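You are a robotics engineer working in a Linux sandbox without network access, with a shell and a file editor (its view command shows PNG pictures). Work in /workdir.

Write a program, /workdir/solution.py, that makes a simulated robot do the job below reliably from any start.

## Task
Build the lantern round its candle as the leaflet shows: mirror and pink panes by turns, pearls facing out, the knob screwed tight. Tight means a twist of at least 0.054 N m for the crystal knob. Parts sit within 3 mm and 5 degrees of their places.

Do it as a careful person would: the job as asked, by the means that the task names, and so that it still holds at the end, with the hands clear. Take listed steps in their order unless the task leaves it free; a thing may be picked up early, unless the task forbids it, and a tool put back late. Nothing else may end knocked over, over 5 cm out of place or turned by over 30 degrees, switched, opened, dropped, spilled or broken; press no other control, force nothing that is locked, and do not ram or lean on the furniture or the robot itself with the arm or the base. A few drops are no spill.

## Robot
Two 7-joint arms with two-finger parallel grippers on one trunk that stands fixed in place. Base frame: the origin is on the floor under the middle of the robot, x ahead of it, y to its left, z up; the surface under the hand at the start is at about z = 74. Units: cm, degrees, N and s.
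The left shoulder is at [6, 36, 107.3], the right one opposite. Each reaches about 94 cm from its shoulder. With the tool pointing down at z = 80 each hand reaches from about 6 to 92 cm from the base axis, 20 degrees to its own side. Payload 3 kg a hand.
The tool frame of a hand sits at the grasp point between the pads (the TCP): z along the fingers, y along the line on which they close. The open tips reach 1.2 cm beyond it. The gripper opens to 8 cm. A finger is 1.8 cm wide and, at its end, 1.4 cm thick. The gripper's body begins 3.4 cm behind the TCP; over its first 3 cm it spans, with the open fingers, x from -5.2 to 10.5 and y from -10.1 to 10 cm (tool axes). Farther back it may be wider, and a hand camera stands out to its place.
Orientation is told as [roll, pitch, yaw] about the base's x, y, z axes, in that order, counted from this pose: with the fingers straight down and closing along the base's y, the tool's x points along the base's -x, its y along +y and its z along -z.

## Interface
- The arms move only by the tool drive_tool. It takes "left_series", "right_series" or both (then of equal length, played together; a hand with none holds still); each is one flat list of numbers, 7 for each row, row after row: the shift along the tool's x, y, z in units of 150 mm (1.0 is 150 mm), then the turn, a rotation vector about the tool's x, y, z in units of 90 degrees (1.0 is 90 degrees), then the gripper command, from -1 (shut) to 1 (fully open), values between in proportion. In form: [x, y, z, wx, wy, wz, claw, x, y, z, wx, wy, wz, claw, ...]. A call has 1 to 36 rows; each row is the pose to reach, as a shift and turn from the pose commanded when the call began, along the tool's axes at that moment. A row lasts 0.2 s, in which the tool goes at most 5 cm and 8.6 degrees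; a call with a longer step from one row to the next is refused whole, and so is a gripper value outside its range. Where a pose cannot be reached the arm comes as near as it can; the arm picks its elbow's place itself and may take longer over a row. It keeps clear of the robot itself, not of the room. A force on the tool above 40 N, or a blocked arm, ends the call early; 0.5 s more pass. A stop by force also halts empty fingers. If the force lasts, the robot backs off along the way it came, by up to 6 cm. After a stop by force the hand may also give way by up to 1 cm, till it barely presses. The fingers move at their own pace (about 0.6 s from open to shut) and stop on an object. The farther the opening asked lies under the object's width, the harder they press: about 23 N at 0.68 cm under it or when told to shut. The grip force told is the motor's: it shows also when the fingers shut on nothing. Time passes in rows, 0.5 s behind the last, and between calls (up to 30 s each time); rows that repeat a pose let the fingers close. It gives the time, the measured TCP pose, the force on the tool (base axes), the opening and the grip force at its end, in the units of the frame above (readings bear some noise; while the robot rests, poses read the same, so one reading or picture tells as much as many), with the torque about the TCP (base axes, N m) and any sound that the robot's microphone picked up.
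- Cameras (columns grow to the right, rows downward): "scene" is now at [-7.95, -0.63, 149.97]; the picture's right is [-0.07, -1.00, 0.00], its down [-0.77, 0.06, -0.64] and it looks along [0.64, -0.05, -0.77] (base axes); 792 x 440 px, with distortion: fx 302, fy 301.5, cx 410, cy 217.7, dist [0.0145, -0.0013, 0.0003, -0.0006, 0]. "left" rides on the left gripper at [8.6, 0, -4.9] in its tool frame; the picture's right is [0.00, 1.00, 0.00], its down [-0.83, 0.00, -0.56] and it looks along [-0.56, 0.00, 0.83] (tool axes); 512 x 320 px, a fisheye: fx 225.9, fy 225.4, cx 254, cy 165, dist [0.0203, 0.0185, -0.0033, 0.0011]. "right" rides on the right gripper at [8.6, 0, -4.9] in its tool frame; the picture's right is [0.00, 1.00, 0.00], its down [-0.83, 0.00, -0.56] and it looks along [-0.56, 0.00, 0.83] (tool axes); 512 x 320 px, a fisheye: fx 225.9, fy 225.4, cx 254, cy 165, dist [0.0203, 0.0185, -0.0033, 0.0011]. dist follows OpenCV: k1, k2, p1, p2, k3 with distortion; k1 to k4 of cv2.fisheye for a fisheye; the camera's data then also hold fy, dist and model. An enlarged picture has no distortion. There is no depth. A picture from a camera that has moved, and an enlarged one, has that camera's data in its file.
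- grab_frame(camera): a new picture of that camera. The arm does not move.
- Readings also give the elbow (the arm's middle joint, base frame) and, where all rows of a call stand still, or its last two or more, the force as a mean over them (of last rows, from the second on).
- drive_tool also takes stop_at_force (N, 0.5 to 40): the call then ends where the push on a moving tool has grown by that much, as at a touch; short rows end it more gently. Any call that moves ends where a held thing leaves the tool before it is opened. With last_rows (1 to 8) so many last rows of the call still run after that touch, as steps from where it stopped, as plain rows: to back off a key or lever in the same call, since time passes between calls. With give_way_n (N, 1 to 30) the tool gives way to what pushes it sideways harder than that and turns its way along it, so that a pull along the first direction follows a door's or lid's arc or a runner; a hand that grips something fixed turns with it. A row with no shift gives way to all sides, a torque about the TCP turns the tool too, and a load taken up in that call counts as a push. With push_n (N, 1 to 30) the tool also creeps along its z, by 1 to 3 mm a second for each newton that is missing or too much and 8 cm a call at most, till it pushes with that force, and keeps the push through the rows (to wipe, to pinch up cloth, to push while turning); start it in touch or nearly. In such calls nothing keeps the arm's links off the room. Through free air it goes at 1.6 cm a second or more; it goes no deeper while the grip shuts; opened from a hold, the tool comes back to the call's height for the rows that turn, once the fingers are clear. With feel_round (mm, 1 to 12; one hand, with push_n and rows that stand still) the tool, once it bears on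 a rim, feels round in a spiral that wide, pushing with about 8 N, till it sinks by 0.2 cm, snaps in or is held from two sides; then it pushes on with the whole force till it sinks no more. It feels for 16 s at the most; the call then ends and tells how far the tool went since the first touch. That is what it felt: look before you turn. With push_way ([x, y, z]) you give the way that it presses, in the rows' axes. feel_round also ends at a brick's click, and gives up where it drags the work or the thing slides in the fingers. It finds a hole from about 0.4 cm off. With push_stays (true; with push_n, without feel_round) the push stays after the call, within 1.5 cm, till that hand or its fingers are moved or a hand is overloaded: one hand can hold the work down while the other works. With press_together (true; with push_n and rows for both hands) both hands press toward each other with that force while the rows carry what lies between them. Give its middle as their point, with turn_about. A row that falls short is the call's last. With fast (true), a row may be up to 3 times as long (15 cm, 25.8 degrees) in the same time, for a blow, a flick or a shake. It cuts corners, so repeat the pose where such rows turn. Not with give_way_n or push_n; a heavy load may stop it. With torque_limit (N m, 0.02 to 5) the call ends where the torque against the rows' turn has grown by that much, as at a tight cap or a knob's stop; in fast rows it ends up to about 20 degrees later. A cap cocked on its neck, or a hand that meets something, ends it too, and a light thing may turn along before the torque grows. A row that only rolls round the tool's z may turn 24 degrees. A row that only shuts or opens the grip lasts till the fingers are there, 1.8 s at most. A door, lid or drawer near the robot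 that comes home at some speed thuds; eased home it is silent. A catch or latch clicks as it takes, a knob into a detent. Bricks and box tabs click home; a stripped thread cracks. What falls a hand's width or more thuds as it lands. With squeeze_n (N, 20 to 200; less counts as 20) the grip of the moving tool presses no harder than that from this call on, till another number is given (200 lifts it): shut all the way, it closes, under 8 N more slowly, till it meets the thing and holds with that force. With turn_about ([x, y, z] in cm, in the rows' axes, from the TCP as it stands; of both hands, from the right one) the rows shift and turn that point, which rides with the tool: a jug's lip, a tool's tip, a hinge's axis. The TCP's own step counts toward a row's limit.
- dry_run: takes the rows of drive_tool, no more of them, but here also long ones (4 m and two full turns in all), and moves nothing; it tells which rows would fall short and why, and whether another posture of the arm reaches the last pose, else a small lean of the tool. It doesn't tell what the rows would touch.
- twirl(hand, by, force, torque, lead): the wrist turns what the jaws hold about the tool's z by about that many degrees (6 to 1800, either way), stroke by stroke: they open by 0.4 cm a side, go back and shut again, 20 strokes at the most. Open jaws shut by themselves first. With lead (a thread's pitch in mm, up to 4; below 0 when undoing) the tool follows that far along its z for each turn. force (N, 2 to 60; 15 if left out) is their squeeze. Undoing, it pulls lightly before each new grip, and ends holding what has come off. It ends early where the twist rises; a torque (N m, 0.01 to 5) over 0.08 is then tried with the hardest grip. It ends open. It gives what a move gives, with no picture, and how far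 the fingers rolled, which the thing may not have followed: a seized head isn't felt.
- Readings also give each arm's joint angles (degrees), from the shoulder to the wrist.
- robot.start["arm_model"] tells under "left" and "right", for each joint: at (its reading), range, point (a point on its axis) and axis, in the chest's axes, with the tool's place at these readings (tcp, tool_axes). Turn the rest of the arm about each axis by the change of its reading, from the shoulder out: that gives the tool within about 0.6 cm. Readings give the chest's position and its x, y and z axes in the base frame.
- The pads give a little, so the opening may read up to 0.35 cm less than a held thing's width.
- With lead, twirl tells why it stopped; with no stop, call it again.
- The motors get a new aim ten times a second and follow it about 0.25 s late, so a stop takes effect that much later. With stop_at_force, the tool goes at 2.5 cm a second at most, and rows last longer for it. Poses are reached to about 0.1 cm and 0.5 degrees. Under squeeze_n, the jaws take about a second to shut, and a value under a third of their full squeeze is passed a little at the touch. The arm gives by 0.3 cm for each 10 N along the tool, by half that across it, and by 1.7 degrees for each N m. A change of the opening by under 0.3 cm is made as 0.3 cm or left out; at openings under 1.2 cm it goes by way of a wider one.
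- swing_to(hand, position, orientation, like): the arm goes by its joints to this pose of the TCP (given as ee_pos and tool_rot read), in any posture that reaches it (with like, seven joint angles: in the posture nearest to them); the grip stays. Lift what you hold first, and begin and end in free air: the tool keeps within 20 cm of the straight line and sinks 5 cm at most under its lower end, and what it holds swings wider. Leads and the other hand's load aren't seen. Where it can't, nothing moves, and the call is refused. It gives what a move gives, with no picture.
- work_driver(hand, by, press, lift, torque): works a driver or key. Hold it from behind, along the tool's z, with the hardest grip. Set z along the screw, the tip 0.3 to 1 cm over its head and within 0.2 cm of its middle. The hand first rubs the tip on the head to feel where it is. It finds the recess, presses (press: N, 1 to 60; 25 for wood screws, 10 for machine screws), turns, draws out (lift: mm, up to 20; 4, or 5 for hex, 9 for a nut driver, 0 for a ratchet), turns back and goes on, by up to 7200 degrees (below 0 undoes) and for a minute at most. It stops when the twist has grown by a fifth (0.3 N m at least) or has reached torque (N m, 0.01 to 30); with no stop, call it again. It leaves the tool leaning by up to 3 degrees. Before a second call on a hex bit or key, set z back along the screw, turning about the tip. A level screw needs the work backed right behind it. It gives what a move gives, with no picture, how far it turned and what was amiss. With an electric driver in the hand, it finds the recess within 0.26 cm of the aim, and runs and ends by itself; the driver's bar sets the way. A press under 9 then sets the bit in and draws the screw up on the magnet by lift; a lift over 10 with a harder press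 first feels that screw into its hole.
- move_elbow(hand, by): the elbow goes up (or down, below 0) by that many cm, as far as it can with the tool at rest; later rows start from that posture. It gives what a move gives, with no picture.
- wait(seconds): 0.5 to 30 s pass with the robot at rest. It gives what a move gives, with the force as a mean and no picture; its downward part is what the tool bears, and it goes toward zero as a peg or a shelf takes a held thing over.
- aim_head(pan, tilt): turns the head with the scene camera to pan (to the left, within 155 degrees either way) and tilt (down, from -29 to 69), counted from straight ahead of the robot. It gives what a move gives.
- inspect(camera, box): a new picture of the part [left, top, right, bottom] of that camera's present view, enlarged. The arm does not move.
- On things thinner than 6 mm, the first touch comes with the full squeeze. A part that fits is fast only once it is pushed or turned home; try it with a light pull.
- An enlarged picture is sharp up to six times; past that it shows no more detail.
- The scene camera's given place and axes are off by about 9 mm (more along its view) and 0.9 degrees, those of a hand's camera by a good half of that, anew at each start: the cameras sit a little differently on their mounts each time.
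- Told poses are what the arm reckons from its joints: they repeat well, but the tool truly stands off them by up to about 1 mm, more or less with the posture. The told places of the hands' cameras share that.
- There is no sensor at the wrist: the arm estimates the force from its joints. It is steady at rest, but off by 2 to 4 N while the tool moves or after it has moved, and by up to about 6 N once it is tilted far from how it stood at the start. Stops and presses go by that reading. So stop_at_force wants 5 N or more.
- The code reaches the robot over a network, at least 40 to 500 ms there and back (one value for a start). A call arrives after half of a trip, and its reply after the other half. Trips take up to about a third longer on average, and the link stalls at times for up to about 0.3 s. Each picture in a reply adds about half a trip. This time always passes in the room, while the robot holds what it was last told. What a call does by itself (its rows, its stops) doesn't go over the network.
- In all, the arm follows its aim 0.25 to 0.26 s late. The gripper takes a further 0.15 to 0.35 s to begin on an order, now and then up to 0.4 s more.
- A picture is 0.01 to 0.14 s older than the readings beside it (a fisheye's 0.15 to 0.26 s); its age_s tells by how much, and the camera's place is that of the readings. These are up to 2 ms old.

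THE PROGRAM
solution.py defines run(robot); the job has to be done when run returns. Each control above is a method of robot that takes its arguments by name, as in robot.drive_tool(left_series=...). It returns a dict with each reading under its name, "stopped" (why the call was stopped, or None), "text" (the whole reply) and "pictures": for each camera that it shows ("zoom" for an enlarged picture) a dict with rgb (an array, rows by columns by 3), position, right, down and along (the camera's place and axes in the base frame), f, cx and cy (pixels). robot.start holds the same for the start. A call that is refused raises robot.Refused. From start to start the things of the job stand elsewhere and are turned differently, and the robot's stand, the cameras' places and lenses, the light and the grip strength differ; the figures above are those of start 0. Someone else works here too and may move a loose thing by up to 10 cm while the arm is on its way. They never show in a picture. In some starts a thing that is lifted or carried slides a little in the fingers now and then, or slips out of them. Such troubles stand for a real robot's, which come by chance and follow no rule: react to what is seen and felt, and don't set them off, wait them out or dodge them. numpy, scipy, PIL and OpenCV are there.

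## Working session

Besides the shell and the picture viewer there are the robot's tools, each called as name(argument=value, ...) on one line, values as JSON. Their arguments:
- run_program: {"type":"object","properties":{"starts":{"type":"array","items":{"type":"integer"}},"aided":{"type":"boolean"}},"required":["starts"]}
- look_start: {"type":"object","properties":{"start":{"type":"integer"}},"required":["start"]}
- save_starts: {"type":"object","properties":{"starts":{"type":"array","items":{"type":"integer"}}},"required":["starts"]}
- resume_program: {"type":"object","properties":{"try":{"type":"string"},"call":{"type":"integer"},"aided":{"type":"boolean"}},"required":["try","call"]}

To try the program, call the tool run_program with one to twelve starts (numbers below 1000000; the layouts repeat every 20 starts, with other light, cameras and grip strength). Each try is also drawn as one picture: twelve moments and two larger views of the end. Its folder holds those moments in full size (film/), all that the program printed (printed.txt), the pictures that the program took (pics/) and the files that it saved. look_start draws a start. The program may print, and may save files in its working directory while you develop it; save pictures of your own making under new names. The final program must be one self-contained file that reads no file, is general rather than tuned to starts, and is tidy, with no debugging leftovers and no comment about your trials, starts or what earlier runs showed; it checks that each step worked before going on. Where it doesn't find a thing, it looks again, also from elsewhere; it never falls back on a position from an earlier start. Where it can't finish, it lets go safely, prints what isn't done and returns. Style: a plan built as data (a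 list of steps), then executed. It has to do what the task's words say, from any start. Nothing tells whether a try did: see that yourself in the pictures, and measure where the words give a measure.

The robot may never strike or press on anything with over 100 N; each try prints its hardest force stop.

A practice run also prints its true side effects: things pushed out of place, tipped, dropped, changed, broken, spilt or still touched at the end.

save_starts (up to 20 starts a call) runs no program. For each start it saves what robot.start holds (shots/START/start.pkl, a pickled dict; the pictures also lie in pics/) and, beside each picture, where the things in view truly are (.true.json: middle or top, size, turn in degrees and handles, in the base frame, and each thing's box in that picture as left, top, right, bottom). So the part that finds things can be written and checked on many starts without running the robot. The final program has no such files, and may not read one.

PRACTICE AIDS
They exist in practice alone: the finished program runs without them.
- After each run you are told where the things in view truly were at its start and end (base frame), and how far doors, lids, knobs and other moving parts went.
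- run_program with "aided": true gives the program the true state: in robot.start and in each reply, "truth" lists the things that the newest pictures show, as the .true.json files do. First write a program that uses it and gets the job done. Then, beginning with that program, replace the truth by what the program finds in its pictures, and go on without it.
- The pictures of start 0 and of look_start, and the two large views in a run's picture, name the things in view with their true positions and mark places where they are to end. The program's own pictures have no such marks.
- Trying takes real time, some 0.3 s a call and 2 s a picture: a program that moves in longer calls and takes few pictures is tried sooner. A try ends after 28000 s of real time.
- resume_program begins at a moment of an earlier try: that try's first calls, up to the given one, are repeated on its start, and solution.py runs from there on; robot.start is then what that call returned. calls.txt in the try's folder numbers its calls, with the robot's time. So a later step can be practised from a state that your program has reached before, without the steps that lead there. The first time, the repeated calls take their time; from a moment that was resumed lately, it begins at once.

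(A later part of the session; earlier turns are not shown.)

```bash
cd /workdir; cat src/5_job.py
```

```text
# ------------------------------------------------------------------ the job

CRUISE = 24.0           # height over the table at which the fingers cross it
SIGHT = 35.0            # from a hand's camera to what it looks for
AROUND = 13.0           # how far round a place one look searches
KNOB_SEAT = shift(z=BOSS_TOP + KNOB_FOOT)       # on the roof, screwed down
THREAD, THREAD_PITCH = 0.6, 0.1                 # how far the knob screws down, in all and in one turn
TIGHT = 0.054           # N m
# Wrist turns (from the middle of its range, toward straight ahead) and pitches for measuring a camera.
CAMERA_POSES = [(90, -20), (45, 0), (0, -20), (0, 18), (-80, 10)]
# The share of its edges that has to show before a thing counts as found, and as still where it was.
ENOUGH = {"frame": 0.55, "stand": 0.62, "mat": 0.55, "candle": 0.62, "roof": 0.58, "knob": 0.7, "mirror pane": 0.55,
          "pink pane": 0.5, "fallen candle": 0.62, "fallen mirror pane": 0.65, "fallen pink pane": 0.65}
STILL_THERE = 0.52


@dataclass(frozen=True)
class Grasp:
    """A way of gripping a part."""
    tools: list         # tool poses in the part's own frame
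    widths: tuple       # between which the opening lies while the part is held
    gap: float          # the opening with which the fingers come in round it
    period: int = 360   # the part looks the same after a turn by this much
    short: float = 0.5  # the fingers may stop so far short of their place


@dataclass(frozen=True)
class Fitting:
    """How one kind of part is held and put in."""
    grasp: Grasp
    sway: tuple         # how far it may hang off its grip, along and about its own axes
    slide: float        # how far it can slide down and still be held
    hover: float        # height over its seat at which it is measured
    seated: float       # it is safe to let go when it stops no higher than this over its seat
    play: tuple         # how far it can be off its seat once it is in


def from_above(height, yaws=(0,), pitches=(0,), rest=np.eye(4)):
    """Grips over the middle of a part that rests in a given way."""
    return [between(rest, tool_at((0, 0, height), yaw, pitch)) for yaw, pitch in product(yaws, pitches)]


def from_aside(heights, pitches, depth):
    """Grips across a part that leave its top end free, the fingertips so far past its middle."""
    def tips(pitch):
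        return 1.2 * np.cos(np.radians(pitch)) + 0.9 * abs(np.sin(np.radians(pitch)))

    return [turn(x=90) @ tool_at((0, height, tips(pitch) - depth), 90, pitch)
            for height, pitch in product(heights, pitches)]


CANDLE_GRASP = Grasp(from_above(2.475), (4.1, 4.75), gap=6.5, period=15)
PANE_GRASP = Grasp(from_above(3.65, (0, 180), (0, 14, -14)), (0.1, 0.6), gap=2.5)
ROOF_GRASP = Grasp(from_above(3.55), (2.45, 3.1), gap=5.0, period=60)
KNOB_GRASP = Grasp(from_above(0.1, pitches=(0, -28)), (2.35, 3.0), gap=4.6, period=15)
FALLEN_CANDLE_GRASP = Grasp(from_aside((-1.6, -2.5), (0, -15, -28), 1.3), (4.1, 4.75), gap=6.5)
FALLEN_PANE_GRASP = Grasp(from_aside((1,), (0, -15, -30), 1.0) + from_aside((-1.6, -4.2), range(0, -61, -15), 1.0),
                          (4.2, 4.9), gap=6.5, short=1.1)
PRESS_GRASP = Grasp(from_above(1.2 + PANE_THICKNESS / 2, range(0, 360, 15), (0, -18), turn(x=-90)), (0, 0), gap=0)
STOOD = shift(z=KNOB_FOOT + 0.05) @ turn(y=6)       # the knob is let go leaning, so that the palm stays off the mat


def high_grasps(lean):
    """Grips for moving a knob that is not upright: across its axis, or else any way round."""
    return [Grasp(from_above(0.75, (0, 180), (0, -28), turn(y=lean)), (2.35, 3.0), gap=4.6),
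            Grasp(from_above(0.75, range(0, 360, 15), (0, -28), turn(y=lean)), (2.3, 4.1), gap=6.2)]


def slant_grasp(lean):
    """The grip from which the hand can lean over farthest to right such a knob."""
    tool = from_above(0, (180,), (-22,), turn(y=lean))[0] @ shift(z=-0.45)
    return Grasp([tool], (2.35, 3.0), gap=4.6, period=360 if lean < 180 else 15)


PANE = Fitting(PANE_GRASP, sway=(0.3, 0.1, 0.3, 1, 5, 1), slide=2.8, hover=13.5, seated=2.2,
               play=(0.1, 0.03, 0.8, 0, 0, 0))
FITTING = {
    "candle": Fitting(CANDLE_GRASP, sway=(0.3, 0.15, 0.3, 1, 3, 0), slide=2.2, hover=13.0, seated=0.25,
                      play=(0.3, 0.3, 0.8, 2, 2, 0)),
    "mirror pane": PANE, "pink pane": PANE,
    "roof": Fitting(ROOF_GRASP, sway=(0.4, 0.15, 0.3, 2, 6, 2), slide=1.2, hover=9.0, seated=0.6,
                    play=(0.3, 0.3, 0.8, 2, 2, 0)),
    "knob": Fitting(KNOB_GRASP, sway=(0.3, 0.15, 0.3, 4, 4, 0), slide=0.8, hover=2.2, seated=0.2,
                    play=(0.3, 0.3, 0.8, 0, 0, 0)),
}


class Job:
    def __init__(self, robot):
        self.link = Link(robot)
        self.hands = [Hand(self.link, side) for side in ("left", "right")]
        self.level = TABLE
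        self.things = {}        # name -> the part on the table, as a hand's camera last saw it
        self.leads = {}         # name -> the place to look first for a part that is not among them
        self.clearing = None    # the place that the candle has left free
        self.fitter = None      # the hand that has lowered a part which is not yet known to sit
        self.setbacks = 0       # how often the present step has failed

    # ---- keeping track

    @property
    def frame(self):
        return self.things["frame"]

    @property
    def midline(self):
        return self.frame.place[1] if "frame" in self.things else 0

    @property
    def cruise(self):
        return self.level + CRUISE

    @property
    def variation(self):
        """A turn of the usual viewpoints, so that each new try looks from elsewhere."""
        return (0, 14, -14)[self.setbacks % 3]

    def other(self, hand):
        return self.hands[hand is self.hands[0]]

    def loaded(self):
        return next((hand for hand in self.hands if hand.load), None)

    def hand_for(self, place):
        """The hand on that side of the lantern."""
        return self.hands[int(place[1] < self.midline)]

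    def others(self, *names):
        return [part for name, part in self.things.items() if name not in names]

    def forget(self, name):
        if name in self.things:
            self.leads[name] = self.things.pop(name).place

    def obstacles(self, part):
        """Points on all that a hand could meet when it goes for a part."""
        skins = [other.skin() for other in with_riders(self.others()) if apart(other.pose, part.pose)[0] > 1]
        return np.vstack(skins + [hand.skin() for hand in self.hands if hand.load])

    def effort(self, hand, tool, obstacles):
        """What speaks against a tool pose: the arm stretched, the wrist far turned, the hand leaning into line
        with the forearm or near something, a failure there before."""
        strain, clear = hand.strain(tool), room(tool, HAND_BODY, obstacles)
        stretch = max(hand.stretch(tool), hand.stretch(lifted(tool, self.cruise)))
        allowed = WRIST_RANGE - 6 + min(10, -stretch / 2)       # a bent arm can help by swinging its elbow
        return (100 * max(0, stretch + 3) ** 2 + strain ** 2 / 100 + 30 * max(0, strain - allowed) ** 2
                + (180 - tilt_of(tool)) * max(0, 14 - span(hand.elbow(tool), 0)) ** 2 + 6 * max(0, 8 - clear) ** 2
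                + 5000 * (clear < 0.2 or stretch > -0.3) + 2500 * hand.has_missed(tool))

    def has_room(self, tool, grasp, obstacles):
        """Whether a hand can get near enough to a grip, and its fingers shut there on nothing else."""
        raised, jaws = shift(z=grasp.short) @ tool, finger_boxes(grasp.widths[0])
        boxes = [*HAND_BODY, *finger_boxes(grasp.gap), *jaws]
        corners = [corner for box in boxes for corner in product(*np.reshape(box, (3, 2)))]
        tall = obstacles[obstacles[:, 2] > self.level + STAND_TOP + 1]
        return (carry(raised, corners)[:, 2].min() > self.level and room(raised, boxes, obstacles) > 0
                and room(tool, jaws, tall) > 0.3)

    # ---- looking

    def park(self, hand):
        hand.gap = hand.gap if hand.load else FULL_OPENING
        hand.travel(hand.home, self.cruise, leeway=12)
        if hand.wound_up:
            hand.unwind()

    def make_room(self, hand, place, within=34):
        if span(place_of(self.other(hand).tool), place) < within:
            self.park(self.other(hand))

    def look(self, hand, points):
        return hand.look(points, [solid for each in self.hands for solid in each.solids()])

    def look_from(self, hand, points, turned, pitch=0.0, distance=SIGHT):
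        """A picture of some points from above, with the wrist turned so far from the middle of its range."""
        target = points.mean(0)
        self.make_room(hand, target)
        if hand.wound_up:
            self.park(hand)
        yaw = hand.easy_yaw(target) + hand.sign * turned
        hand.gap = FULL_OPENING
        hand.travel(hand.viewpoint(target, distance, yaw, pitch), self.cruise - 1, rest=1, leeway=5)
        return self.look(hand, points)

    def sightings(self, kinds, known=()):
        """For each kind, the places where the head's camera sees its like, the best first."""
        self.clear()
        self.link.call("aim_head", pan=-3, tilt=50)
        picture = self.link.call("grab_frame", camera="scene")["pictures"]["scene"]
        camera, found = Camera("scene", picture), {kind: [] for kind in kinds}
        for y in np.linspace(*WORK_Y, 7)[1::2]:
            tile = list(product(WORK_X, (y - 32, y + 32), (self.level, self.level + 12)))
            reply = self.link.call("inspect", camera="scene", box=camera.box(camera_pose(picture), tile))
            view = View(reply["pictures"]["zoom"], camera).blot_out(known)
            for kind in kinds:
                found[kind] += scan([view], kind, np.array([np.mean(WORK_X), y, self.level]), (30, 21))
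        return {kind: [place_of(pose) for pose in likeliest(found[kind])] for kind in kinds}

    def places_to_look(self, name):
        """Where a thing was last seen, then where the head sees its like, then all over the table."""
        yield self.things[name].place if name in self.things else self.leads[name]
        for places in zip(*self.sightings(forms_of(name), self.others(name)).values()):
            yield from places
        yield from product((42, 64), self.midline + np.arange(-33, 34, 22))

    def examine(self, name, place, hand=None):
        """Look for a thing round a place; returns whether closer pictures bear it out."""
        def views_of(points):
            turns = [70] if hand.camera.doubt else [70, -20]
            return [self.look_from(hand, points, turned + self.variation).blot_out(known) for turned in turns]

        hand = hand or (self.other(self.loaded()) if self.loaded() else self.hand_for(place))
        known, shape = self.others(name), SHAPES[name]
        aside = np.clip(place[1] - self.midline, -36, 36)       # farther out the arm could meet the room
        middle = np.array([np.clip(place[0], 38, 74), self.midline + aside, self.level])
        wide = views_of(middle + drum(shape.radius + AROUND, -2, shape.high - shape.low + 2))
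        for kind in forms_of(name):
            for pose in likeliest(scan(wide, kind, middle, AROUND), 2):
                views = views_of(Part(kind, pose).hull(2))
                part = identify(views, kind, (*pose[:2, 3], self.level), solids_of(known))
                if part.share >= ENOUGH[kind] + max(0, 120 - part.count) / 200:     # few edges have to fit better
                    self.things[name] = part
                    return True
        return False

    def find(self, name, hand=None):
        if any(self.examine(name, place, hand) for place in self.places_to_look(name)):
            return self.things[name]
        raise Trouble(f"the {name} is nowhere to be seen")

    def number_sides(self, yaw, riders=()):
        """Turn the frame's own axes by whole sides, till x points as near to a heading as can be."""
        sides = round(wrap(yaw - heading(self.frame.pose[:, 0])) / 60)
        self.things["frame"] = replace(self.frame, pose=self.frame.pose @ turn(z=60 * sides), riders=riders)

    def watch(self, hand, seat):
        """Put a hand beside the lantern, where its camera sees the face of a part on that seat."""
        face = (self.frame.pose @ seat)[:3, 1] * (span(place_of(seat), 0) > 1)
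        yaw = max(-hand.sign * np.arange(45, 106, 15),
                  key=lambda yaw: abs(face @ toward(yaw)) - 0.005 * abs(abs(yaw) - 75))
        pose = hand.viewpoint(self.frame.place + 12 * Z, 41, yaw + self.variation, -26, 34)
        if apart(pose, hand.tool)[0] > 1.5:
            hand.gap = FULL_OPENING
            hand.travel(pose, self.cruise, rest=1, leeway=5)

    def measure(self, hand, base, part):
        """Fit a part and what it goes on to pictures from both hands."""
        under = base.hull(1) if base.kind == "frame" else carry(base.pose, drum(6, 0, 5))
        lower = np.minimum(part.hull(0.5), (np.inf, np.inf, hand.tool[2, 3] - 1))
        both = np.r_[under, part.hull(1)]
        views = [self.look(hand, under), self.look(hand, lower), self.look(self.other(hand), both)]
        if hand.load:
            part = replace(part, pose=hand.tool @ hand.load.pose)
        elif part.kind == "roof":       # once it is on, it hides most of the frame
            return base, home_in(views[:-1], part)
        method = fit_either_face if hand.load and hand.grasp is PANE_GRASP else fit_pair
        return method(views, base.loosened(0.8, (0.1, 0 if base.kind == "frame" else 2, 5)), part)

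    # ---- taking and putting

    def choose(self, parts, grasps, goals=()):
        """The easiest hand, part, grasp and grip for taking one of some parts to one of some poses.

        Of the grasps, the first that has room is used. The part comes back turned, by its symmetry, to suit the grip.
        """
        for grasp in grasps:
            options = []
            for thing, hand in product(parts, (hand for hand in self.hands if not hand.load)):
                near = self.obstacles(thing)
                side = 400 * (hand is not self.hand_for(thing.place)) - 5 * span(thing.place, self.other(hand).shoulder)
                for grip in grasp.tools:
                    putting = min((self.effort(hand, goal @ grip, near) for goal in goals), default=0)
                    for yaw in range(0, 360, grasp.period):
                        part = replace(thing, pose=thing.pose @ turn(z=yaw))
                        tool = part.pose @ grip
                        if hand.stretch(tool) < 0 and self.has_room(tool, grasp, near):
                            cost = self.effort(hand, tool, near) + 15 * (180 - tilt_of(tool)) + putting + side
                            options.append((cost, hand, part, grasp, grip))
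            if options:
                return min(options, key=lambda option: option[0])[1:]
        raise Blocked(f"no hand can get at the {parts[0].kind}")

    def take(self, parts, grasps, goals=(), guide=None):
< truncated lines 284-435 >
...and.move(lifted(hand.aim, max(pose[2, 3] + SHAPES[kind].high + 7, self.cruise - 2)), rest=1)
        self.watch(self.other(hand), seat)
        base = self.base_for(kind)
        seen, part = self.measure(hand, base, Part(kind, pose, FITTING[kind].play))
        off, lean = apart(between(seen.pose, part.pose), between(base.pose, pose))
        return part.share >= ENOUGH[kind] - 0.1 and off < 0.3 and lean < 5

    def build_in(self, kind, seats, fetch):
        """Fetch a part, put it on one of its seats (in the frame's own frame) and see that it sits."""
        last = self.frame
        if last.share < STILL_THERE:
            self.find("frame")
            self.number_sides(heading(last.pose[:, 0]), last.riders)
        if self.loaded() and self.setbacks % 2 == 0 and FITTING[kind] is not PANE:     # a new grip may be better
            self.put_down(self.loaded(), self.loaded().source)
        if self.loaded() or not (self.fitter and self.sits(kind, seats[0])):
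            self.fitter = None
            hand = self.loaded() or fetch([self.frame.pose @ seat for seat in seats])
            self.insert(hand if hand.load.kind == kind else self.hand_over(hand), seats)
            if not self.sits(kind, seats[0]):
                raise Trouble(f"the {kind} does not show in its place")
        self.things["frame"] = replace(self.frame, riders=(*self.frame.riders, Part(kind, seats[0])))
        self.fitter = None

    # ---- the steps

    def survey(self):
        for kind, places in self.sightings(("frame", "stand", "candle", "roof")).items():
            self.leads[kind] = places[0]

    def calibrate(self, side):
        hand = next(hand for hand in self.hands if hand.side == side)
        frame, views, frames = self.find("frame", hand), [], []
        for turned, pitch in CAMERA_POSES:
            view = self.look_from(hand, frame.hull(3), turned + self.variation, pitch, distance=29)
            seen = home_in([view], frame.loosened(0.5, (0.5, 2, 3)))
            if seen.share >= ENOUGH["frame"]:
                views, frames = views + [view], frames + [seen]
        if len(views) < 4:
            raise Trouble("too few pictures show the frame")
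        level_doubt = 0.3 if self.other(hand).camera.doubt else 0.02
        error, pose, discord = measure_camera(views, frames, self.level, level_doubt)
        if discord > 4:
            raise Trouble("the pictures of the frame disagree")
        hand.camera.error, hand.camera.doubt, self.level = error, 0, pose[2, 3]
        self.things["frame"] = replace(frame, pose=pose)
        self.number_sides(heading(frame.place - self.hand_for(self.leads["stand"]).shoulder) - 30)

    def fit_candle(self):
        def fetch(goals):
            candle = self.find("candle")
            if self.clearing is None:
                self.clearing = self.leads["knob"] = self.leads["mat"] = candle.place - CANDLE_HEIGHT / 2 * Z
            if candle.kind == "candle":
                return self.take([candle], [CANDLE_GRASP], goals)
            self.find("roof")       # the hand has to go low, and must keep clear of it
            return self.take([candle], [FALLEN_CANDLE_GRASP])

        seats = [shift(z=FLOOR + CANDLE_HEIGHT / 2) @ turn(z=yaw) for yaw in range(0, 360, 60)]
        self.build_in("candle", seats, fetch)

    def read_stand(self):
        """Find the stand and tell for each slot what pane is in it, and which way its pearls face."""
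        stand = self.find("stand")
        self.forget("stand")
        hand = self.hand_for(stand.place)
        along = wrap(heading(stand.pose[:, 0]) - hand.easy_yaw(stand.place), 180) * hand.sign
        turns = np.clip(along + np.array([75, 0, -75]) + self.variation, -145, 145)
        views = [self.look_from(hand, stand.hull(2), turned, -8, distance=34) for turned in turns]
        stand = home_in(views, stand.loosened(0.4))
        if stand.share < STILL_THERE:
            raise Trouble("the stand is no longer where it was")
        panes = [read_slot(views, stand, slot) for slot in STAND_SLOTS]
        self.things["stand"] = replace(stand, riders=tuple(pane for pane in panes if pane))

    def way_out(self, hand, stray):
        """The tool pose and the shift with which a lying pane is best slid away from what is beside it."""
        def freedom(way):
            path = [shift(*share * way) @ stray.pose for share in (0.2, 0.5, 1)]
            near_edge = max(0, WORK_X[0] + 14 - path[-1][0, 3])
            return sum(min(3, room(pose, [over], near)) for pose in path) - near_edge - 0.05 * path[-1][0, 3]

        near, over = self.obstacles(stray), (-PANE_WIDTH / 2, PANE_WIDTH / 2, -3, 0, -PANE_HEIGHT / 2, PANE_HEIGHT / 2)
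        for way in sorted((5 * toward(angle) for angle in range(0, 360, 10)), key=freedom)[:-9:-1]:
            swept = np.vstack([near - share * way for share in np.linspace(0, 1, 4)])
            tools = [tool for tool in stray.pose @ PRESS_GRASP.tools if self.has_room(tool, PRESS_GRASP, swept)]
            if tools and tilt_of(stray.pose) > 60:
                return min(tools, key=lambda tool: self.effort(hand, tool, swept)), shift(*way)
        raise Blocked(f"no hand can get at the {stray.kind}")

    def draw_out(self, stray):
        hand = self.hand_for(stray.place)
        tool, slide = self.way_out(hand, stray)
        self.make_room(hand, stray.place)
        hand.gap = 0
        hand.travel(shift(z=2.5) @ tool, self.cruise)
        if hand.feel(shift(z=-0.8) @ tool, 0.2, pace=0.3) < 1.6:
            hand.drive(hand.path(slide @ hand.aim, 0.4), push_n=6)
        hand.aim = hand.tool
        hand.move(shift(z=3) @ hand.aim, pace=1.5)

    def take_stray(self, name):
        for _ in range(4):
            stray = self.find(name)     # on its pearls it lies askew, but the jaws have to stay level
            stray = replace(stray, pose=stray.pose @ turn(z=heading(stray.pose[2]) + 90))
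            try:
                return self.take([stray, replace(stray, pose=stray.pose @ turn(y=180))], [FALLEN_PANE_GRASP])
            except Blocked:
                self.draw_out(stray)
        raise Blocked(f"the fallen {name} does not come free")

    def fetch_pane(self, name, goals):
        """Take a pane that has been dropped, if there is room for that, or else one from the stand."""
        def standing():
            return [pane for pane in self.things["stand"].cargo() if pane.kind == name]

        def dropped():
            return name in self.leads and len(standing()) < wanted

        wanted = 3 - sum(rider.kind == name for rider in self.frame.riders)
        if "stand" not in self.things:
            self.read_stand()
        elif len(standing()) != wanted and not (dropped() and self.examine(name, next(self.places_to_look(name)))):
            self.read_stand()
        try:
            if dropped():
                return self.take_stray(name)
        except Blocked:
            if not standing():
                raise
        if not standing():
            raise Trouble(f"no {name} is left in the stand")
        return self.take(standing(), [PANE_GRASP], goals, guide=self.things["stand"])

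    def fit_pane(self, name, side):
        seat = turn(z=30 + 60 * side) @ shift(GROOVE, 0, FLOOR + PANE_HEIGHT / 2) @ turn(z=90)
        self.build_in(name, [seat], lambda goals: self.fetch_pane(name, goals))

    def fit_roof(self):
        seats = [shift(z=ROOF_LEVEL) @ turn(z=yaw) for yaw in range(0, 360, 60)]
        self.build_in("roof", seats, lambda goals: self.take([self.find("roof")], [ROOF_GRASP], goals))

    def knob_spot(self):
        """The place and the way round on the mat at which a lying knob is most easily stood up.

        The hand comes to lean far over in that, which the wrist allows best inward and across the arm.
        """
        mat = self.find("mat")
        self.forget("mat")
        hand = self.hand_for(mat.place)
        tools = np.array([KNOB_RESTS[KNOB_LEAN], STOOD]) @ slant_grasp(KNOB_LEAN).tools[0]
        near = np.vstack([part.skin() for part in with_riders(self.others("knob"))])
        far = sorted(carry(mat.pose, MAT_SPOTS), key=lambda place: span(place, hand.shoulder))[2:]
        spots = [shift(*place) @ turn(z=heading(hand.shoulder - place) - hand.sign * across)
                 for place in far for across in range(30, 91, 10)]
        return min(spots, key=lambda spot: sum(self.effort(hand, spot @ tool, near) for tool in tools))

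    def upright_knob(self):
        """Find the knob; one that is not upright is laid ready on the mat and righted there, a stretch at a time."""
        spot = None
        for _ in range(8):
            knob = self.find("knob")
            lean = min(KNOB_RESTS, key=lambda lean: abs(lean - tilt_of(knob.pose)))
            if lean == 0:
                return knob
            spot = self.knob_spot() if spot is None else spot
            rest, askew = KNOB_RESTS[lean], heading(between(spot, knob.pose)[:, 2]) * (lean < 180)
            if span(knob.place, place_of(spot)) < 2 and abs(askew) < 30:
                grasps, goal = [slant_grasp(lean)], spot @ (STOOD if lean == KNOB_LEAN else rest @ turn(y=-60))
            else:       # a long turn would wind the wrist up, so it is made in two halves
                grasps, goal = high_grasps(lean), spot @ turn(z=askew / 2 if abs(askew) > 120 else 0) @ rest
            hand = self.take([knob], grasps, [goal])
            self.put_down(hand, goal @ np.linalg.inv(hand.load.pose))
        raise Trouble("the knob does not stay upright")

    def fit_knob(self):
        hand = self.loaded()
        if hand and hand.grasp is not KNOB_GRASP:
            self.put_down(hand, hand.source)
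        seats = [shift(z=ROOF_LEVEL + THREAD) @ KNOB_SEAT @ turn(z=yaw) for yaw in range(0, 360, 30)]
        self.build_in("knob", seats, lambda goals: self.take([self.upright_knob()], [KNOB_GRASP], goals))

    def knob_height(self, hand):
        """Measure from above the knob on its stud; returns the roof and how far the knob is from its seat."""
        roof = self.base_for("knob")
        place = carry(roof.pose, place_of(KNOB_SEAT))
        hand.travel(tool_at(place + 4.5 * Z, hand.easy_yaw(place)), self.cruise - 1.5, rest=1)
        self.watch(self.other(hand), KNOB_SEAT)
        halfway = Part("knob", roof.pose @ KNOB_SEAT @ shift(z=THREAD / 2), (0.2, 0.2, 0.7, 0, 0, 0))
        roof, knob = self.measure(hand, roof, halfway)
        if roof.share < STILL_THERE or knob.share < ENOUGH["knob"]:
            raise Trouble("the knob does not show on its stud")
        return roof, between(roof.pose @ KNOB_SEAT, knob.pose)[2, 3]

    def tighten(self):
        hand = min(self.hands, key=lambda hand: span(place_of(hand.tool), self.frame.place))
        hand.gap, stopped = KNOB_GRASP.gap, False
        for _ in range(8):
            roof, height = self.knob_height(hand)
            tool = placed(hand.aim, carry(roof.pose @ KNOB_SEAT, (0, 0, height + 0.1)))
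            if hand.feel(tool, 0.3) > 0.5:
                raise Trouble("the fingers met something over the knob")
            if stopped and height < 0.2 and self.resists(hand):
                return
            reply = self.link.call("twirl", hand=hand.side, by=1200, force=15, torque=1.3 * TIGHT,
                                   lead=10 * THREAD_PITCH)
            hand.aim, stopped = hand.tool, bool(reply["stopped"])
            hand.fingers(KNOB_GRASP.gap)
        raise Trouble("the knob does not come tight")

    @staticmethod
    def resists(hand):
        """Try the knob with a slow turn; whether it stands more than the twist that counts as tight."""
        hand.fingers(0)
        held = hand.opening > KNOB_GRASP.widths[0] - 0.15
        reply = hand.drive([hand.aim @ turn(z=angle) for angle in np.arange(0.5, 12, 0.5)], torque_limit=1.6 * TIGHT)
        hand.fingers(KNOB_GRASP.gap)
        return held and "torque" in (reply["stopped"] or "")

    def clear(self):
        for hand in self.hands:
            self.park(hand)

    # ---- when a step fails

    def recover(self):
        """Get both hands up into free air; one without a sound grip opens first."""
        for hand in self.hands:
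            hand.aim = hand.tool
            try:
                if hand.load:
                    self.check_grip(hand)
            except Trouble as trouble:
                print(f"  {trouble}")
            try:
                if not hand.load and hand.gap < FULL_OPENING:
                    self.release(hand)
                if hand.aim[2, 3] < self.cruise - 3:
                    hand.move(lifted(hand.aim, self.cruise), pace=2, leeway=5)
                if hand.wound_up and hand is not self.fitter:
                    self.park(hand)
            except Trouble as trouble:
                print(f"  {trouble}")

    def give_up(self):
        """Put back what is held and take the hands away."""
        try:
            if self.loaded():
                self.put_down(self.loaded(), self.loaded().source)
            self.clear()
        except Trouble as trouble:
            print(f"  {trouble}")


@dataclass(frozen=True)
class Step:
    text: str
    action: object
    arguments: tuple = ()
    tries: int = 7


PLAN = [
    Step("look the table over", Job.survey),
    Step("measure how the right camera sits", Job.calibrate, ("right",), 3),
    Step("measure how the left camera sits", Job.calibrate, ("left",), 3),
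    Step("stand the candle in the ring", Job.fit_candle),
    # Side 0 is the farthest from the arm by the stand. The far sides come first, while there is a choice of panes.
    *(Step(f"slide a mirror pane into side {side}", Job.fit_pane, ("mirror pane", side)) for side in (1, 5, 3)),
    *(Step(f"slide a pink pane into side {side}", Job.fit_pane, ("pink pane", side)) for side in (0, 2, 4)),
    Step("put the roof on", Job.fit_roof),
    Step("set the knob on the stud", Job.fit_knob),
    Step("screw the knob tight", Job.tighten, (), 3),
    Step("take the hands away", Job.clear),
]


def perform(job, step):
    """Try a step till it has worked; returns whether it has."""
    for job.setbacks in range(step.tries):
        try:
            step.action(job, *step.arguments)
            return True
        except Trouble as trouble:
            print(f"  {step.text}: {trouble}")
            job.recover()
            if isinstance(trouble, Blocked):
                break
    return False


def run(robot):
    job, steps, postponed = Job(robot), list(PLAN), []
    while steps:
        step = steps.pop(0)
        alike = sum(other.action is step.action for other in steps)
        if perform(job, step):
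            print(f"Done: {step.text}")
        elif alike and step not in postponed and not job.loaded():      # its like may clear the way for it
            postponed.append(step)
            steps.insert(alike, step)
        else:
            job.give_up()
            print("Not done: " + "; ".join(step.text for step in (step, *steps)))
            return
```

```bash
cd /workdir; sed -n 280,440p src/5_job.py
```

```text
                return min(options, key=lambda option: option[0])[1:]
        raise Blocked(f"no hand can get at the {parts[0].kind}")

    def take(self, parts, grasps, goals=(), guide=None):
        """Grip one of some like parts and lift it; returns the hand.

        The guide is the thing on the table by which the last correction is made: the part or its stand.
        """
        hand, part, grasp, grip = self.choose(parts, grasps, goals)
        guide = guide or part
        tool = between(guide.pose, part.pose @ grip)
        self.make_room(hand, part.place)
        hand.travel(lifted(part.pose @ grip, self.cruise), self.cruise, leeway=2)
        hand.gap = grasp.gap
        self.forget(guide.name)
        for _ in range(3):
            hand.move(shift(z=4.5) @ guide.pose @ tool, rest=1)
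            if guide.shape.thin:
                break
            slack = (0, guide.shape.slack[1] / 4, guide.shape.slack[2])
            seen = home_in([self.look(hand, guide.hull(2))], guide.loosened(1.5, slack), solids_of(self.others()))
            if seen.share < STILL_THERE:
                raise Trouble(f"the {guide.kind} is no longer where it was")
            moved, guide = apart(guide.pose @ tool, seen.pose @ tool)[0], seen
            if moved < 0.4:
                break
        hand.move(shift(z=3.5) @ guide.pose @ tool, pace=1)
        self.seize(hand, Part(part.kind, guide.pose @ tool @ np.linalg.inv(grip)), grasp, grip)
        firm = hand.opening
        hand.move(shift(z=3) @ hand.aim, pace=1.5)
        self.check_grip(hand)
        if guide.riders and hand.opening < firm - 0.015:    # the pads sink in further where little is between them
            hand.feel(hand.source, 0.3)
            self.release(hand)
            raise Trouble(f"the {part.kind} slid in the fingers and is back in its slot")
        if guide.riders:
            left = [rider for rider in guide.riders if span(place_of(rider.pose), place_of(tool)) > 3]
            self.things[guide.name] = replace(guide, riders=tuple(left))
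        return hand

    def seize(self, hand, part, grasp, grip):
        """Feel the fingers in round a part and shut them."""
        if hand.feel(part.pose @ grip, grasp.short - 0.2, pace=0.3) > grasp.short:
            raise Trouble(f"the fingers met something at the {part.kind}")
        hand.fingers(0)
        hand.load, hand.grasp, hand.source = Part(part.kind, between(hand.tool, part.pose)), grasp, hand.tool
        self.check_grip(hand)

    def check_grip(self, hand):
        if not hand.grasp.widths[0] < hand.opening < hand.grasp.widths[1]:
            name, hand.load = hand.load.name, None
            self.leads[name] = place_of(hand.tool)
            if span(self.leads[name], self.frame.place) < GROOVE + 1:       # it may have fallen onto its seat
                self.fitter = hand
            raise Trouble(f"the {name} is not held as it should be")

    def hand_over(self, giver):
        """Pass a part that was picked up lying to the other hand, which takes it by its top end; returns that hand."""
        taker, grasps = self.other(giver), [FITTING[giver.load.name].grasp]
        self.park(taker)
        self.park(giver)
        between_hands = tilt_of(giver.load.pose @ FINGERS_DOWN)
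        giver.move(tool_at((46, 0, self.level + 36), -90 * giver.sign, 10 - between_hands / 2), pace=2)
        self.check_grip(giver)
        held = Part(giver.load.name, giver.tool @ giver.load.pose, (0.5, 1, 1, 10, 10, 10))
        _, part, grasp, grip = self.choose([held], grasps)
        taker.gap = grasp.gap
        taker.move(part.pose @ grip @ shift(z=-16))
        taker.move(part.pose @ grip @ shift(z=-8), rest=1)
        views = [self.look(hand, held.hull(2.5)) for hand in self.hands]
        guesses = [giver.tool @ turn(y=swing) @ giver.load.pose @ turn(z=yaw)
                   for swing, yaw in product(range(-30, 31, 5), (0, 180))]
        seen = home_in(views, replace(held, pose=search(views, held.shape, guesses, grid((1, 1, 1), 0.2), 0.2)[0][1]))
        if seen.share < ENOUGH[seen.kind]:
            raise Trouble(f"the {seen.kind} does not hang in the fingers as it should")
        _, part, grasp, grip = self.choose([seen], grasps)
        taker.move(part.pose @ grip @ shift(z=-4), pace=1)
        self.seize(taker, part, grasp, grip)
        taker.source = shift(*self.clearing - part.shape.low * Z) @ grasp.tools[0]
        self.release(giver)
        giver.move(giver.aim @ shift(z=-10))
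        self.park(giver)
        self.check_grip(taker)
        return taker

    @staticmethod
    def release(hand):
        """Open a little and draw the fingers off."""
        hand.fingers(hand.opening + 1.3)
        hand.load = None
        hand.move(hand.aim @ shift(z=-3.5), pace=1.5)

    def put_down(self, hand, tool):
        """Set the load down on the table with the tool at about this pose."""
        way = np.linspace(place_of(hand.tool), place_of(tool), 20)
        free = all(span(way, thing.place).min() > thing.shape.radius + 14 for thing in self.others())
        hand.travel(shift(z=3) @ tool, tool[2, 3] + 5 if free and hand.load.kind == "knob" else self.cruise, leeway=4)
        hand.feel(shift(z=-0.3) @ tool, 0.5, pace=0.3)
        self.leads[hand.load.name], self.fitter = place_of(tool), None
        self.release(hand)

    def base_for(self, kind):
        return next(part for part in self.frame.cargo() if part.kind == "roof") if kind == "knob" else self.frame

    def measure_load(self, hand, base):
        way, load = FITTING[hand.load.kind], hand.load
        hand.load = replace(load, pose=load.pose @ shift(z=-way.slide / 2))
        doubt = np.add(way.sway, (0, 0, way.slide / 2, 0, 0, 0))
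        try:
            base, held = self.measure(hand, base, replace(hand.load.carried(hand.tool), doubt=doubt))
        finally:
            hand.load = load
        if base.kind == "frame":
            self.things["frame"] = base
        if base.share < STILL_THERE:
            raise Trouble(f"the {base.kind} is no longer where it was")
        if held.share < ENOUGH[held.kind]:
            raise Trouble(f"the {held.kind} does not hang in the fingers as it should")
        if between(hand.tool @ load.pose, held.pose)[1, 1] < 0:
            hand.load = replace(load, pose=load.pose @ turn(z=180))
            raise Trouble(f"the {held.kind} has its pearls on the other face")
        return base, held

    def insert(self, hand, seats):
        """Measure the load over one of its seats, lower it there and let go."""
        kind, way, gripped = hand.load.kind, FITTING[hand.load.kind], np.linalg.inv(hand.load.pose)
        base = self.base_for(kind)
        deepest = min((self.frame.pose @ seat @ gripped for seat in seats), key=hand.strain)
        seat = between(base.pose, deepest @ hand.load.pose)
        self.make_room(hand, base.place, within=21)
        hand.travel(shift(z=way.hover) @ deepest, self.cruise, rest=1)
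        self.check_grip(hand)
        self.watch(self.other(hand), seats[0])
        for _ in range(4):
            self.check_grip(hand)
            base, held = self.measure_load(hand, base)
            goal = base.pose @ seat @ between(held.pose, hand.tool)
            over = lifted(goal, hand.tool[2, 3])
            off, lean = apart(over, hand.tool)
            hand.move(over, pace=1, rest=1)
            if off < 0.35 and np.radians(lean) * held.shape.size < 0.24:
                break
        else:
            raise Trouble(f"the {kind} does not keep still over its place")
        self.fitter = hand
        beyond = max(0, goal[2, 3] - deepest[2, 3]) + 0.4
        high = hand.feel(shift(z=-beyond) @ goal, beyond + 0.2, pace=0.3 if kind == "knob" else 0.5) - beyond
        self.check_grip(hand)
        if high > way.seated:
            raise Trouble(f"the {kind} stuck {high:.1f} cm over its place")
        self.release(hand)

    def sits(self, kind, seat):
        """Whether the cameras show a part on its seat."""
        hand, pose = self.fitter, self.frame.pose @ seat
        hand.move(lifted(hand.aim, max(pose[2, 3] + SHAPES[kind].high + 7, self.cruise - 2)), rest=1)
        self.watch(self.other(hand), seat)
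        base = self.base_for(kind)
        seen, part = self.measure(hand, base, Part(kind, pose, FITTING[kind].play))
        off, lean = apart(between(seen.pose, part.pose), between(base.pose, pose))
        return part.share >= ENOUGH[kind] - 0.1 and off < 0.3 and lean < 5
```

```bash
cd /workdir; cat src/4_robot.py; cat dev/trace.py dev/cheat.py dev/hook.py
```

```text
# ------------------------------------------------------------------ the robot

FINGERS_DOWN = np.diag([-1.0, 1.0, -1.0, 1.0])
WRIST_MIDDLE, WRIST_RANGE = -45.0, 164.0        # of the last joint
HAND_LENGTH, WRIST_OFFSET = 21.0, 8.8           # from the TCP back to the last joint, and on to the wrist
ARM_REACH = 72.0        # from the shoulder to the wrist
LIMB = 40.0             # about, from the shoulder or the last joint to the line of the forearm at the elbow
FULL_OPENING = 8.0
TOUCH = 7.0             # the force at which a feeling move stops


class Trouble(Exception):
    """A step did not work; the text tells what is amiss."""


class Blocked(Trouble):
    """Trying again is of no use while things stand as they do."""


def tool_at(place, yaw, pitch=0.0):
    """Fingers down; with a pitch above 0 they lean toward the hand's camera."""
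    return shift(*place) @ turn(z=yaw) @ turn(y=pitch) @ FINGERS_DOWN


def yaw_and_lean(tool):
    """A tool's turn as a yaw, followed by a lean about a level axis."""
    rotation = tool @ FINGERS_DOWN
    yaw = np.degrees(np.arctan2(rotation[1, 0] - rotation[0, 1], rotation[0, 0] + rotation[1, 1]))
    return yaw, six_of(turn(z=-yaw) @ rotation)[3:]


class Link:
    """The robot with its newest readings."""

    def __init__(self, robot):
        self.robot, self.readings = robot, robot.start

    def call(self, name, **arguments):
        try:
            reply = getattr(self.robot, name)(**arguments)
        except self.robot.Refused as refusal:
            raise Trouble(f"{name} was refused: {refusal}") from refusal
        if "left_ee_pos" in reply:
            self.readings = reply
        return reply


class Hand:
    def __init__(self, link, side):
        self.link, self.side = link, side
        self.sign = 1 if side == "left" else -1
        self.camera = Camera(side, link.readings["pictures"][side])
        self.mount = between(self.tool, camera_pose(self.camera.lens))
        self.shoulder = np.add(link.readings["chest position"], link.readings["arm_model"][side]["point"][0])
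        self.aim, self.gap, self.posture = self.tool, FULL_OPENING, self.reading("joint angles")
        self.home = tool_at((42, self.sign * 50, TABLE + 34), 0)
        self.load = None            # the part in the fingers, with its pose in the tool frame
        self.grasp = None           # the way in which that part is held
        self.source = None          # the tool's pose when it took that part
        self.missed = []            # the poses that the arm has failed to reach

    def reading(self, name):
        return self.link.readings[f"{self.side}_{name}"]

    @property
    def tool(self):
        pose = shift(*self.reading("ee_pos"))
        pose[:3, :3] = Rotation.from_euler("xyz", self.reading("tool_rot"), degrees=True).as_matrix()
        return pose @ FINGERS_DOWN

    @property
    def opening(self):
        return self.reading("opening")

    @property
    def wound_up(self):
        """Whether the upper arm or the forearm has rolled far round."""
        return np.abs(self.reading("joint angles"))[[2, 4]].max() > 75

    def solids(self):
        return carry_solids(self.tool, [block(*box) for box in (*PALM, *finger_boxes(self.opening))])

    def skin(self):
        return carry(self.tool, np.vstack([fill(*box) for box in (*HAND_BODY, *finger_boxes(self.opening))]))

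    def easy_yaw(self, place):
        """The yaw at which the wrist stands in the middle of its range."""
        return heading(np.asarray(place) - self.shoulder) + self.sign * WRIST_MIDDLE

    def elbow(self, tool):
        """About where the elbow stands for a pose, in the tool's frame."""
        arm = carry(tool, -HAND_LENGTH * Z) - self.shoulder
        rise = np.sqrt(max(0, LIMB ** 2 - arm @ arm / 4)) * unit(np.cross(np.cross(arm, Z), arm))
        return carry(np.linalg.inv(tool), self.shoulder + arm / 2 + rise)

    def strain(self, tool):
        """How far a pose turns the wrist from the middle of its range."""
        return abs(wrap(self.sign * heading(self.elbow(tool)) - WRIST_MIDDLE))

    def stretch(self, tool):
        """How far a pose lies beyond the arm's reach; below 0 within it."""
        x, y, z = carry(np.linalg.inv(tool), self.shoulder)
        return np.hypot(np.hypot(x, y) - WRIST_OFFSET, z + HAND_LENGTH) - ARM_REACH

    def has_missed(self, tool):
        """Whether the arm has failed to reach this pose, or its like at another height."""
        return any(span(place_of(pose), place_of(tool)) < 3 and np.linalg.norm(six_of(between(pose, tool))[3:]) < 35
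                   for pose in self.missed)

    def path(self, goal, pace):
        """Poses from the present aim to a goal, the wrist turning the way that its range allows."""
        (yaw0, lean0), (yaw1, lean1) = yaw_and_lean(self.aim), yaw_and_lean(goal)
        start, end = place_of(self.aim), place_of(goal)
        easy = self.easy_yaw(start)
        now = easy + self.sign * (self.reading("joint angles")[6] - WRIST_MIDDLE)
        yaw0 = now + wrap(yaw0 - now)
        if abs(wrap(yaw1 - yaw0)) < 10 and span(start, end) < 5:
            yaw1 = yaw0 + wrap(yaw1 - yaw0)
        else:
            yaw1 = self.easy_yaw(end) + wrap(yaw1 - self.easy_yaw(end))
        angle = abs(yaw1 - yaw0) + np.linalg.norm(lean1 - lean0)
        count = int(np.ceil(max(np.linalg.norm(end - start) / pace, angle / min(8, 4 * pace), 1)))
        return [shift(*start + share * (end - start)) @ turn(z=yaw0 + share * (yaw1 - yaw0))
                @ turn(*lean0 + share * (lean1 - lean0)) @ FINGERS_DOWN
                for share in np.arange(1, count + 1) / count]

    def series(self, poses):
        claw = 2 * self.gap / FULL_OPENING - 1
        rows = [(*six_of(between(self.aim, pose)) / (15, 15, 15, 90, 90, 90), claw) for pose in poses]
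        return {f"{self.side}_series": [float(number) for row in rows for number in row]}

    def drive(self, poses, **options):
        """Play poses as rows; returns the reply of the last call made."""
        while poses:
            count = next((k for k, pose in enumerate(poses)
                          if k == 36 or np.linalg.norm(six_of(between(self.aim, pose))[3:]) > 165), len(poses))
            reply = self.link.call("drive_tool", **self.series(poses[:count]), **options)
            self.aim, poses = poses[count - 1], poses[count:]
            miss = six_of(between(self.aim, self.tool))
            if reply["stopped"] or np.linalg.norm(miss[:3]) > 0.5 or np.linalg.norm(miss[3:]) > 1.5:
                self.aim = self.tool
            if reply["stopped"]:
                break
        return reply

    def move(self, goal, pace=4.0, rest=0, leeway=1.0):
        """Go straight to a goal through free air."""
        poses = self.path(goal, pace)
        reply = self.drive(poses + poses[-1:] * rest)
        self.aim = self.aim @ nudge(0.3 * six_of(between(self.aim, self.tool)))
        miss = six_of(between(goal, self.tool))
        if reply["stopped"] or np.linalg.norm(miss[:3]) > leeway or np.linalg.norm(miss[3:]) > 3 * leeway:
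            why = reply["stopped"] or "it is out of reach"
            self.missed += [] if reply["stopped"] else [goal]
            raise Trouble(f"the {self.side} hand did not get to {place_of(goal).round()}: {why}")

    def feel(self, goal, enough, pace=0.5):
        """Go toward a goal till the tool is near enough or bears on something; returns how far short it is."""
        short = np.inf
        for _ in range(5):
            self.drive(self.path(goal, pace), stop_at_force=TOUCH)
            before, short = short, np.linalg.norm(place_of(goal) - place_of(self.tool))
            if short < enough or before - short < 0.1:
                break
        return short

    def travel(self, goal, height, rest=0, leeway=1.0):
        """Rise to a safe height, cross over there and come down on the goal."""
        if self.aim[2, 3] < height - 0.5:
            self.move(lifted(self.aim, height), leeway=5)
        if goal[2, 3] < height - 0.5:
            self.move(lifted(goal, height), leeway=max(leeway, 2))
        self.move(goal, rest=rest, leeway=leeway)

    def unwind(self):
        """Swing the arm, which is near its home, back to its first posture there."""
        with suppress(Trouble):
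            self.link.call("swing_to", hand=self.side, position=place_of(self.home).tolist(), orientation=[0, 0, 0],
                           like=self.posture)
        self.aim = self.tool

    def fingers(self, gap):
        """Set the opening; 0 grips as hard as the hand can."""
        self.gap = min(gap, FULL_OPENING)
        self.drive([self.aim] * 3)

    def viewpoint(self, target, distance, yaw, pitch=0.0, angle=26.0):
        """The tool pose whose camera sees a target at an angle from the fingers' direction.

        Where that would stretch or cramp the arm, the pose leans about the target toward the shoulder or away.
        """
        sight = np.array([-np.sin(np.radians(angle)), 0, np.cos(np.radians(angle))])
        pose = tool_at(np.zeros(3), yaw, pitch) @ shift(*-place_of(self.mount) - distance * sight)
        axis = unit(np.cross(Z, self.shoulder - target))
        poses = [shift(*target) @ turn(*lean * axis) @ pose for lean in sorted(range(-24, 25, 3), key=abs)]
        return min(poses, key=lambda pose: max(0, self.stretch(pose) + 2, -42 - self.stretch(pose)))

    def look(self, points, screens):
        """An enlarged picture of some points, taken once the arm has come to rest."""
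        for _ in range(5):
            before = self.tool
            self.link.call("wait", seconds=0.5)
            if np.abs(six_of(between(before, self.tool)) / np.repeat((0.025, 0.15), 3)).max() < 1:
                break
        box = self.camera.box(self.tool @ self.mount, points)
        picture = self.link.call("inspect", camera=self.side, box=box)["pictures"]["zoom"]
        return View(picture, self.camera, screens)




# ================= development trace
_TRACE, _DEPTH = [], [0]
def _plain(o):
    if isinstance(o, View): return dict(t='View', n=o.n, error=o.camera.error.copy(), doubt=o.camera.doubt, name=o.camera.name, screens=o.screens)
    if isinstance(o, Part): return dict(t='Part', kind=o.kind, pose=o.pose.copy(), doubt=o.doubt, riders=_plain(o.riders), share=o.share, count=o.count)
    if isinstance(o, Camera): return dict(t='Camera', name=o.name, error=o.error.copy())
    if isinstance(o, (list, tuple)): return type(o)(_plain(x) for x in o)
    return o
_vi = View.__init__
def _view_init(self, *a, **k):
    _vi(self, *a, **k); self.n = PROXY.n
View.__init__ = _view_init
_NAMES = {'mat': 'roof stand', 'frame': 'lantern frame', 'stand': 'pane stand', 'candle': 'pillar candle', 'roof': 'lantern roof', 'knob': 'crystal knob', 'mirror pane': 'mirror pane', 'pink pane': 'pink pane', 'fallen candle': 'pillar candle', 'fallen mirror pane': 'mirror pane', 'fallen pink pane': 'pink pane'}
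_MID = {'mat': (0, 0, 0.9), 'frame': (0, 0, 5), 'stand': (0, 0, 1.3), 'candle': (0, 0, 0.775), 'fallen candle': (0, 0, 0.775), 'fallen mirror pane': (0, 0, 0), 'fallen pink pane': (0, 0, 0), 'roof': (0, 0, 1.05), 'knob': (0, 0, -0.49), 'mirror pane': (0, -0.19, 0), 'pink pane': (0, -0.19, 0)}
def _err(p, truth):
    c = [o for o in truth or () if o['name'] == _NAMES[p.kind]]
    if not c: return None
    m = carry(p.pose, _MID[p.kind]); o = min(c, key=lambda o: np.linalg.norm(m - o['centre']))
    yaw = heading(p.pose[:, 0]) - o['yaw']
    if p.kind == 'knob': yaw = heading(p.pose[:, 2]) - o['yaw'] - 180 if o['tilt'] > 45 else 0
    yaw = 0 if 'candle' in p.kind else wrap(yaw, {'frame': 60, 'roof': 60, 'stand': 180, 'mat': 180}.get(p.kind, 360))
    return m - o['centre'], yaw, tilt_of(p.pose), o['tilt']
def _say(p):
    if p is None: return 'None'
    s = f'{p.kind} {p.share:.2f}/{p.count}'
    e = _err(p, PROXY.truth)
    return s + (f' err {e[0][0]:.2f} {e[0][1]:.2f} {e[0][2]:.2f} yaw {e[1]:.1f} tilt {e[2]:.1f}/{e[3]}' if e else f' at {p.place}')
def _traced(name):
    f = globals()[name]
    def g(*a, **k):
        if _DEPTH[0]: return f(*a, **k)
        args = _plain(a); _DEPTH[0] += 1; t0 = _time.process_time()
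        try: r = f(*a, **k)
        finally: _DEPTH[0] -= 1
        _TRACE.append((name, PROXY.n, args, _plain(r)))
        if name == 'scan': text = a[1] + ' ' + ' '.join(f'{s:.2f}@{p[0, 3]:.0f},{p[1, 3]:.0f}' for s, p in sorted(r, key=lambda i: -i[0])[:3])
        elif name == 'read_slot': text = f'{a[2]} ' + (_say(r.carried(a[1].pose)) if r else 'empty')
        elif name == 'measure_camera': text = f'{six_of(r[0])} {_say(Part("frame", r[1]))} discord {r[2]:.1f}'
        else: text = ' | '.join(_say(p) for p in (r if isinstance(r, list) else [r]))
        print(f'   [{PROXY.n}] {name} {_time.process_time() - t0:.1f}s: {text}')
        return r
    globals()[name] = g
for _n in ('scan', 'identify', 'home_in', 'fit_pair', 'read_slot', 'measure_camera'): _traced(_n)
_feel = Hand.feel
def _feel2(self, goal, enough, **k):
    n = PROXY.n; r = _feel(self, goal, enough, **k)
    print(f'   [{PROXY.n}] feel {self.side} x{PROXY.n - n} short {r:.2f} (enough {enough:.2f}) at {place_of(self.tool)} t {self.link.readings["time_s"]}'); return r
Hand.feel = _feel2
_read_slot = read_slot
def read_slot(views, stand, slot):
    _read_slot(views, stand, slot)
    at = carry(stand.pose, (*slot, 5.9))
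    for o in PROXY.truth:
        if o['name'] in ('mirror pane', 'pink pane') and np.linalg.norm(o['centre'] - at) < 1.5:
            return Part(o['name'], shift(*slot, 5.9) @ turn(z=0 if abs(wrap(o['yaw'] - heading(stand.pose[:, 0]))) < 90 else 180))


# ================= development hook
import pickle as _pickle, time as _time, traceback as _tb
_run = run
_LOG = []
class _Proxy:
    def __init__(s, r): s._r = r; s.start = r.start; s.Refused = r.Refused; s.n = 0; s.truth = r.start.get('truth')
    def __getattr__(s, name):
        f = getattr(s._r, name)
        def g(**kw):
            s.n += 1
            r = f(**kw)
            q = {k: v for k, v in r.items() if k != 'pictures'}
            q['pictures'] = {c: {k: (cv2.imencode('.png', v)[1] if k == 'rgb' else v) for k, v in p.items()} for c, p in r.get('pictures', {}).items()}
            _LOG.append((name, kw, q))
            if r.get('truth'): s.truth = r['truth']
            if r.get('stopped') and 'as much as was asked' not in r['stopped']: print(f'   [{s.n}] stopped:', r['stopped'])
            extra = [l for l in r.get('text', '').split('\n') if l and not l.startswith(('time_s', 'left_', 'right_', 'chest', 'head pan', 'left joints allow', 'right joints allow', 'taken')) and 'an f, cx' not in l and 'mean' not in l and 'so far' not in l and l != r.get('stopped')]
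            if extra and name != 'dry_run': print(f'   [{s.n}] {name}:', ' | '.join(extra)[:400])
            return r
        return g
PROXY = None
def run(robot):
    global PROXY
    np.set_printoptions(precision=2, suppress=True, linewidth=170)
    PROXY = _Proxy(robot)
    import sys; _out = sys.stdout; sys.stdout = open('out.txt', 'w', buffering=1)
    try:
        _run(PROXY)
    except Exception:
        print(_tb.format_exc())
    finally:
        _pickle.dump((dict(robot.start), _LOG), open('log.pkl', 'wb')); _pickle.dump(globals().get('_TRACE'), open('trace.pkl', 'wb'))
```

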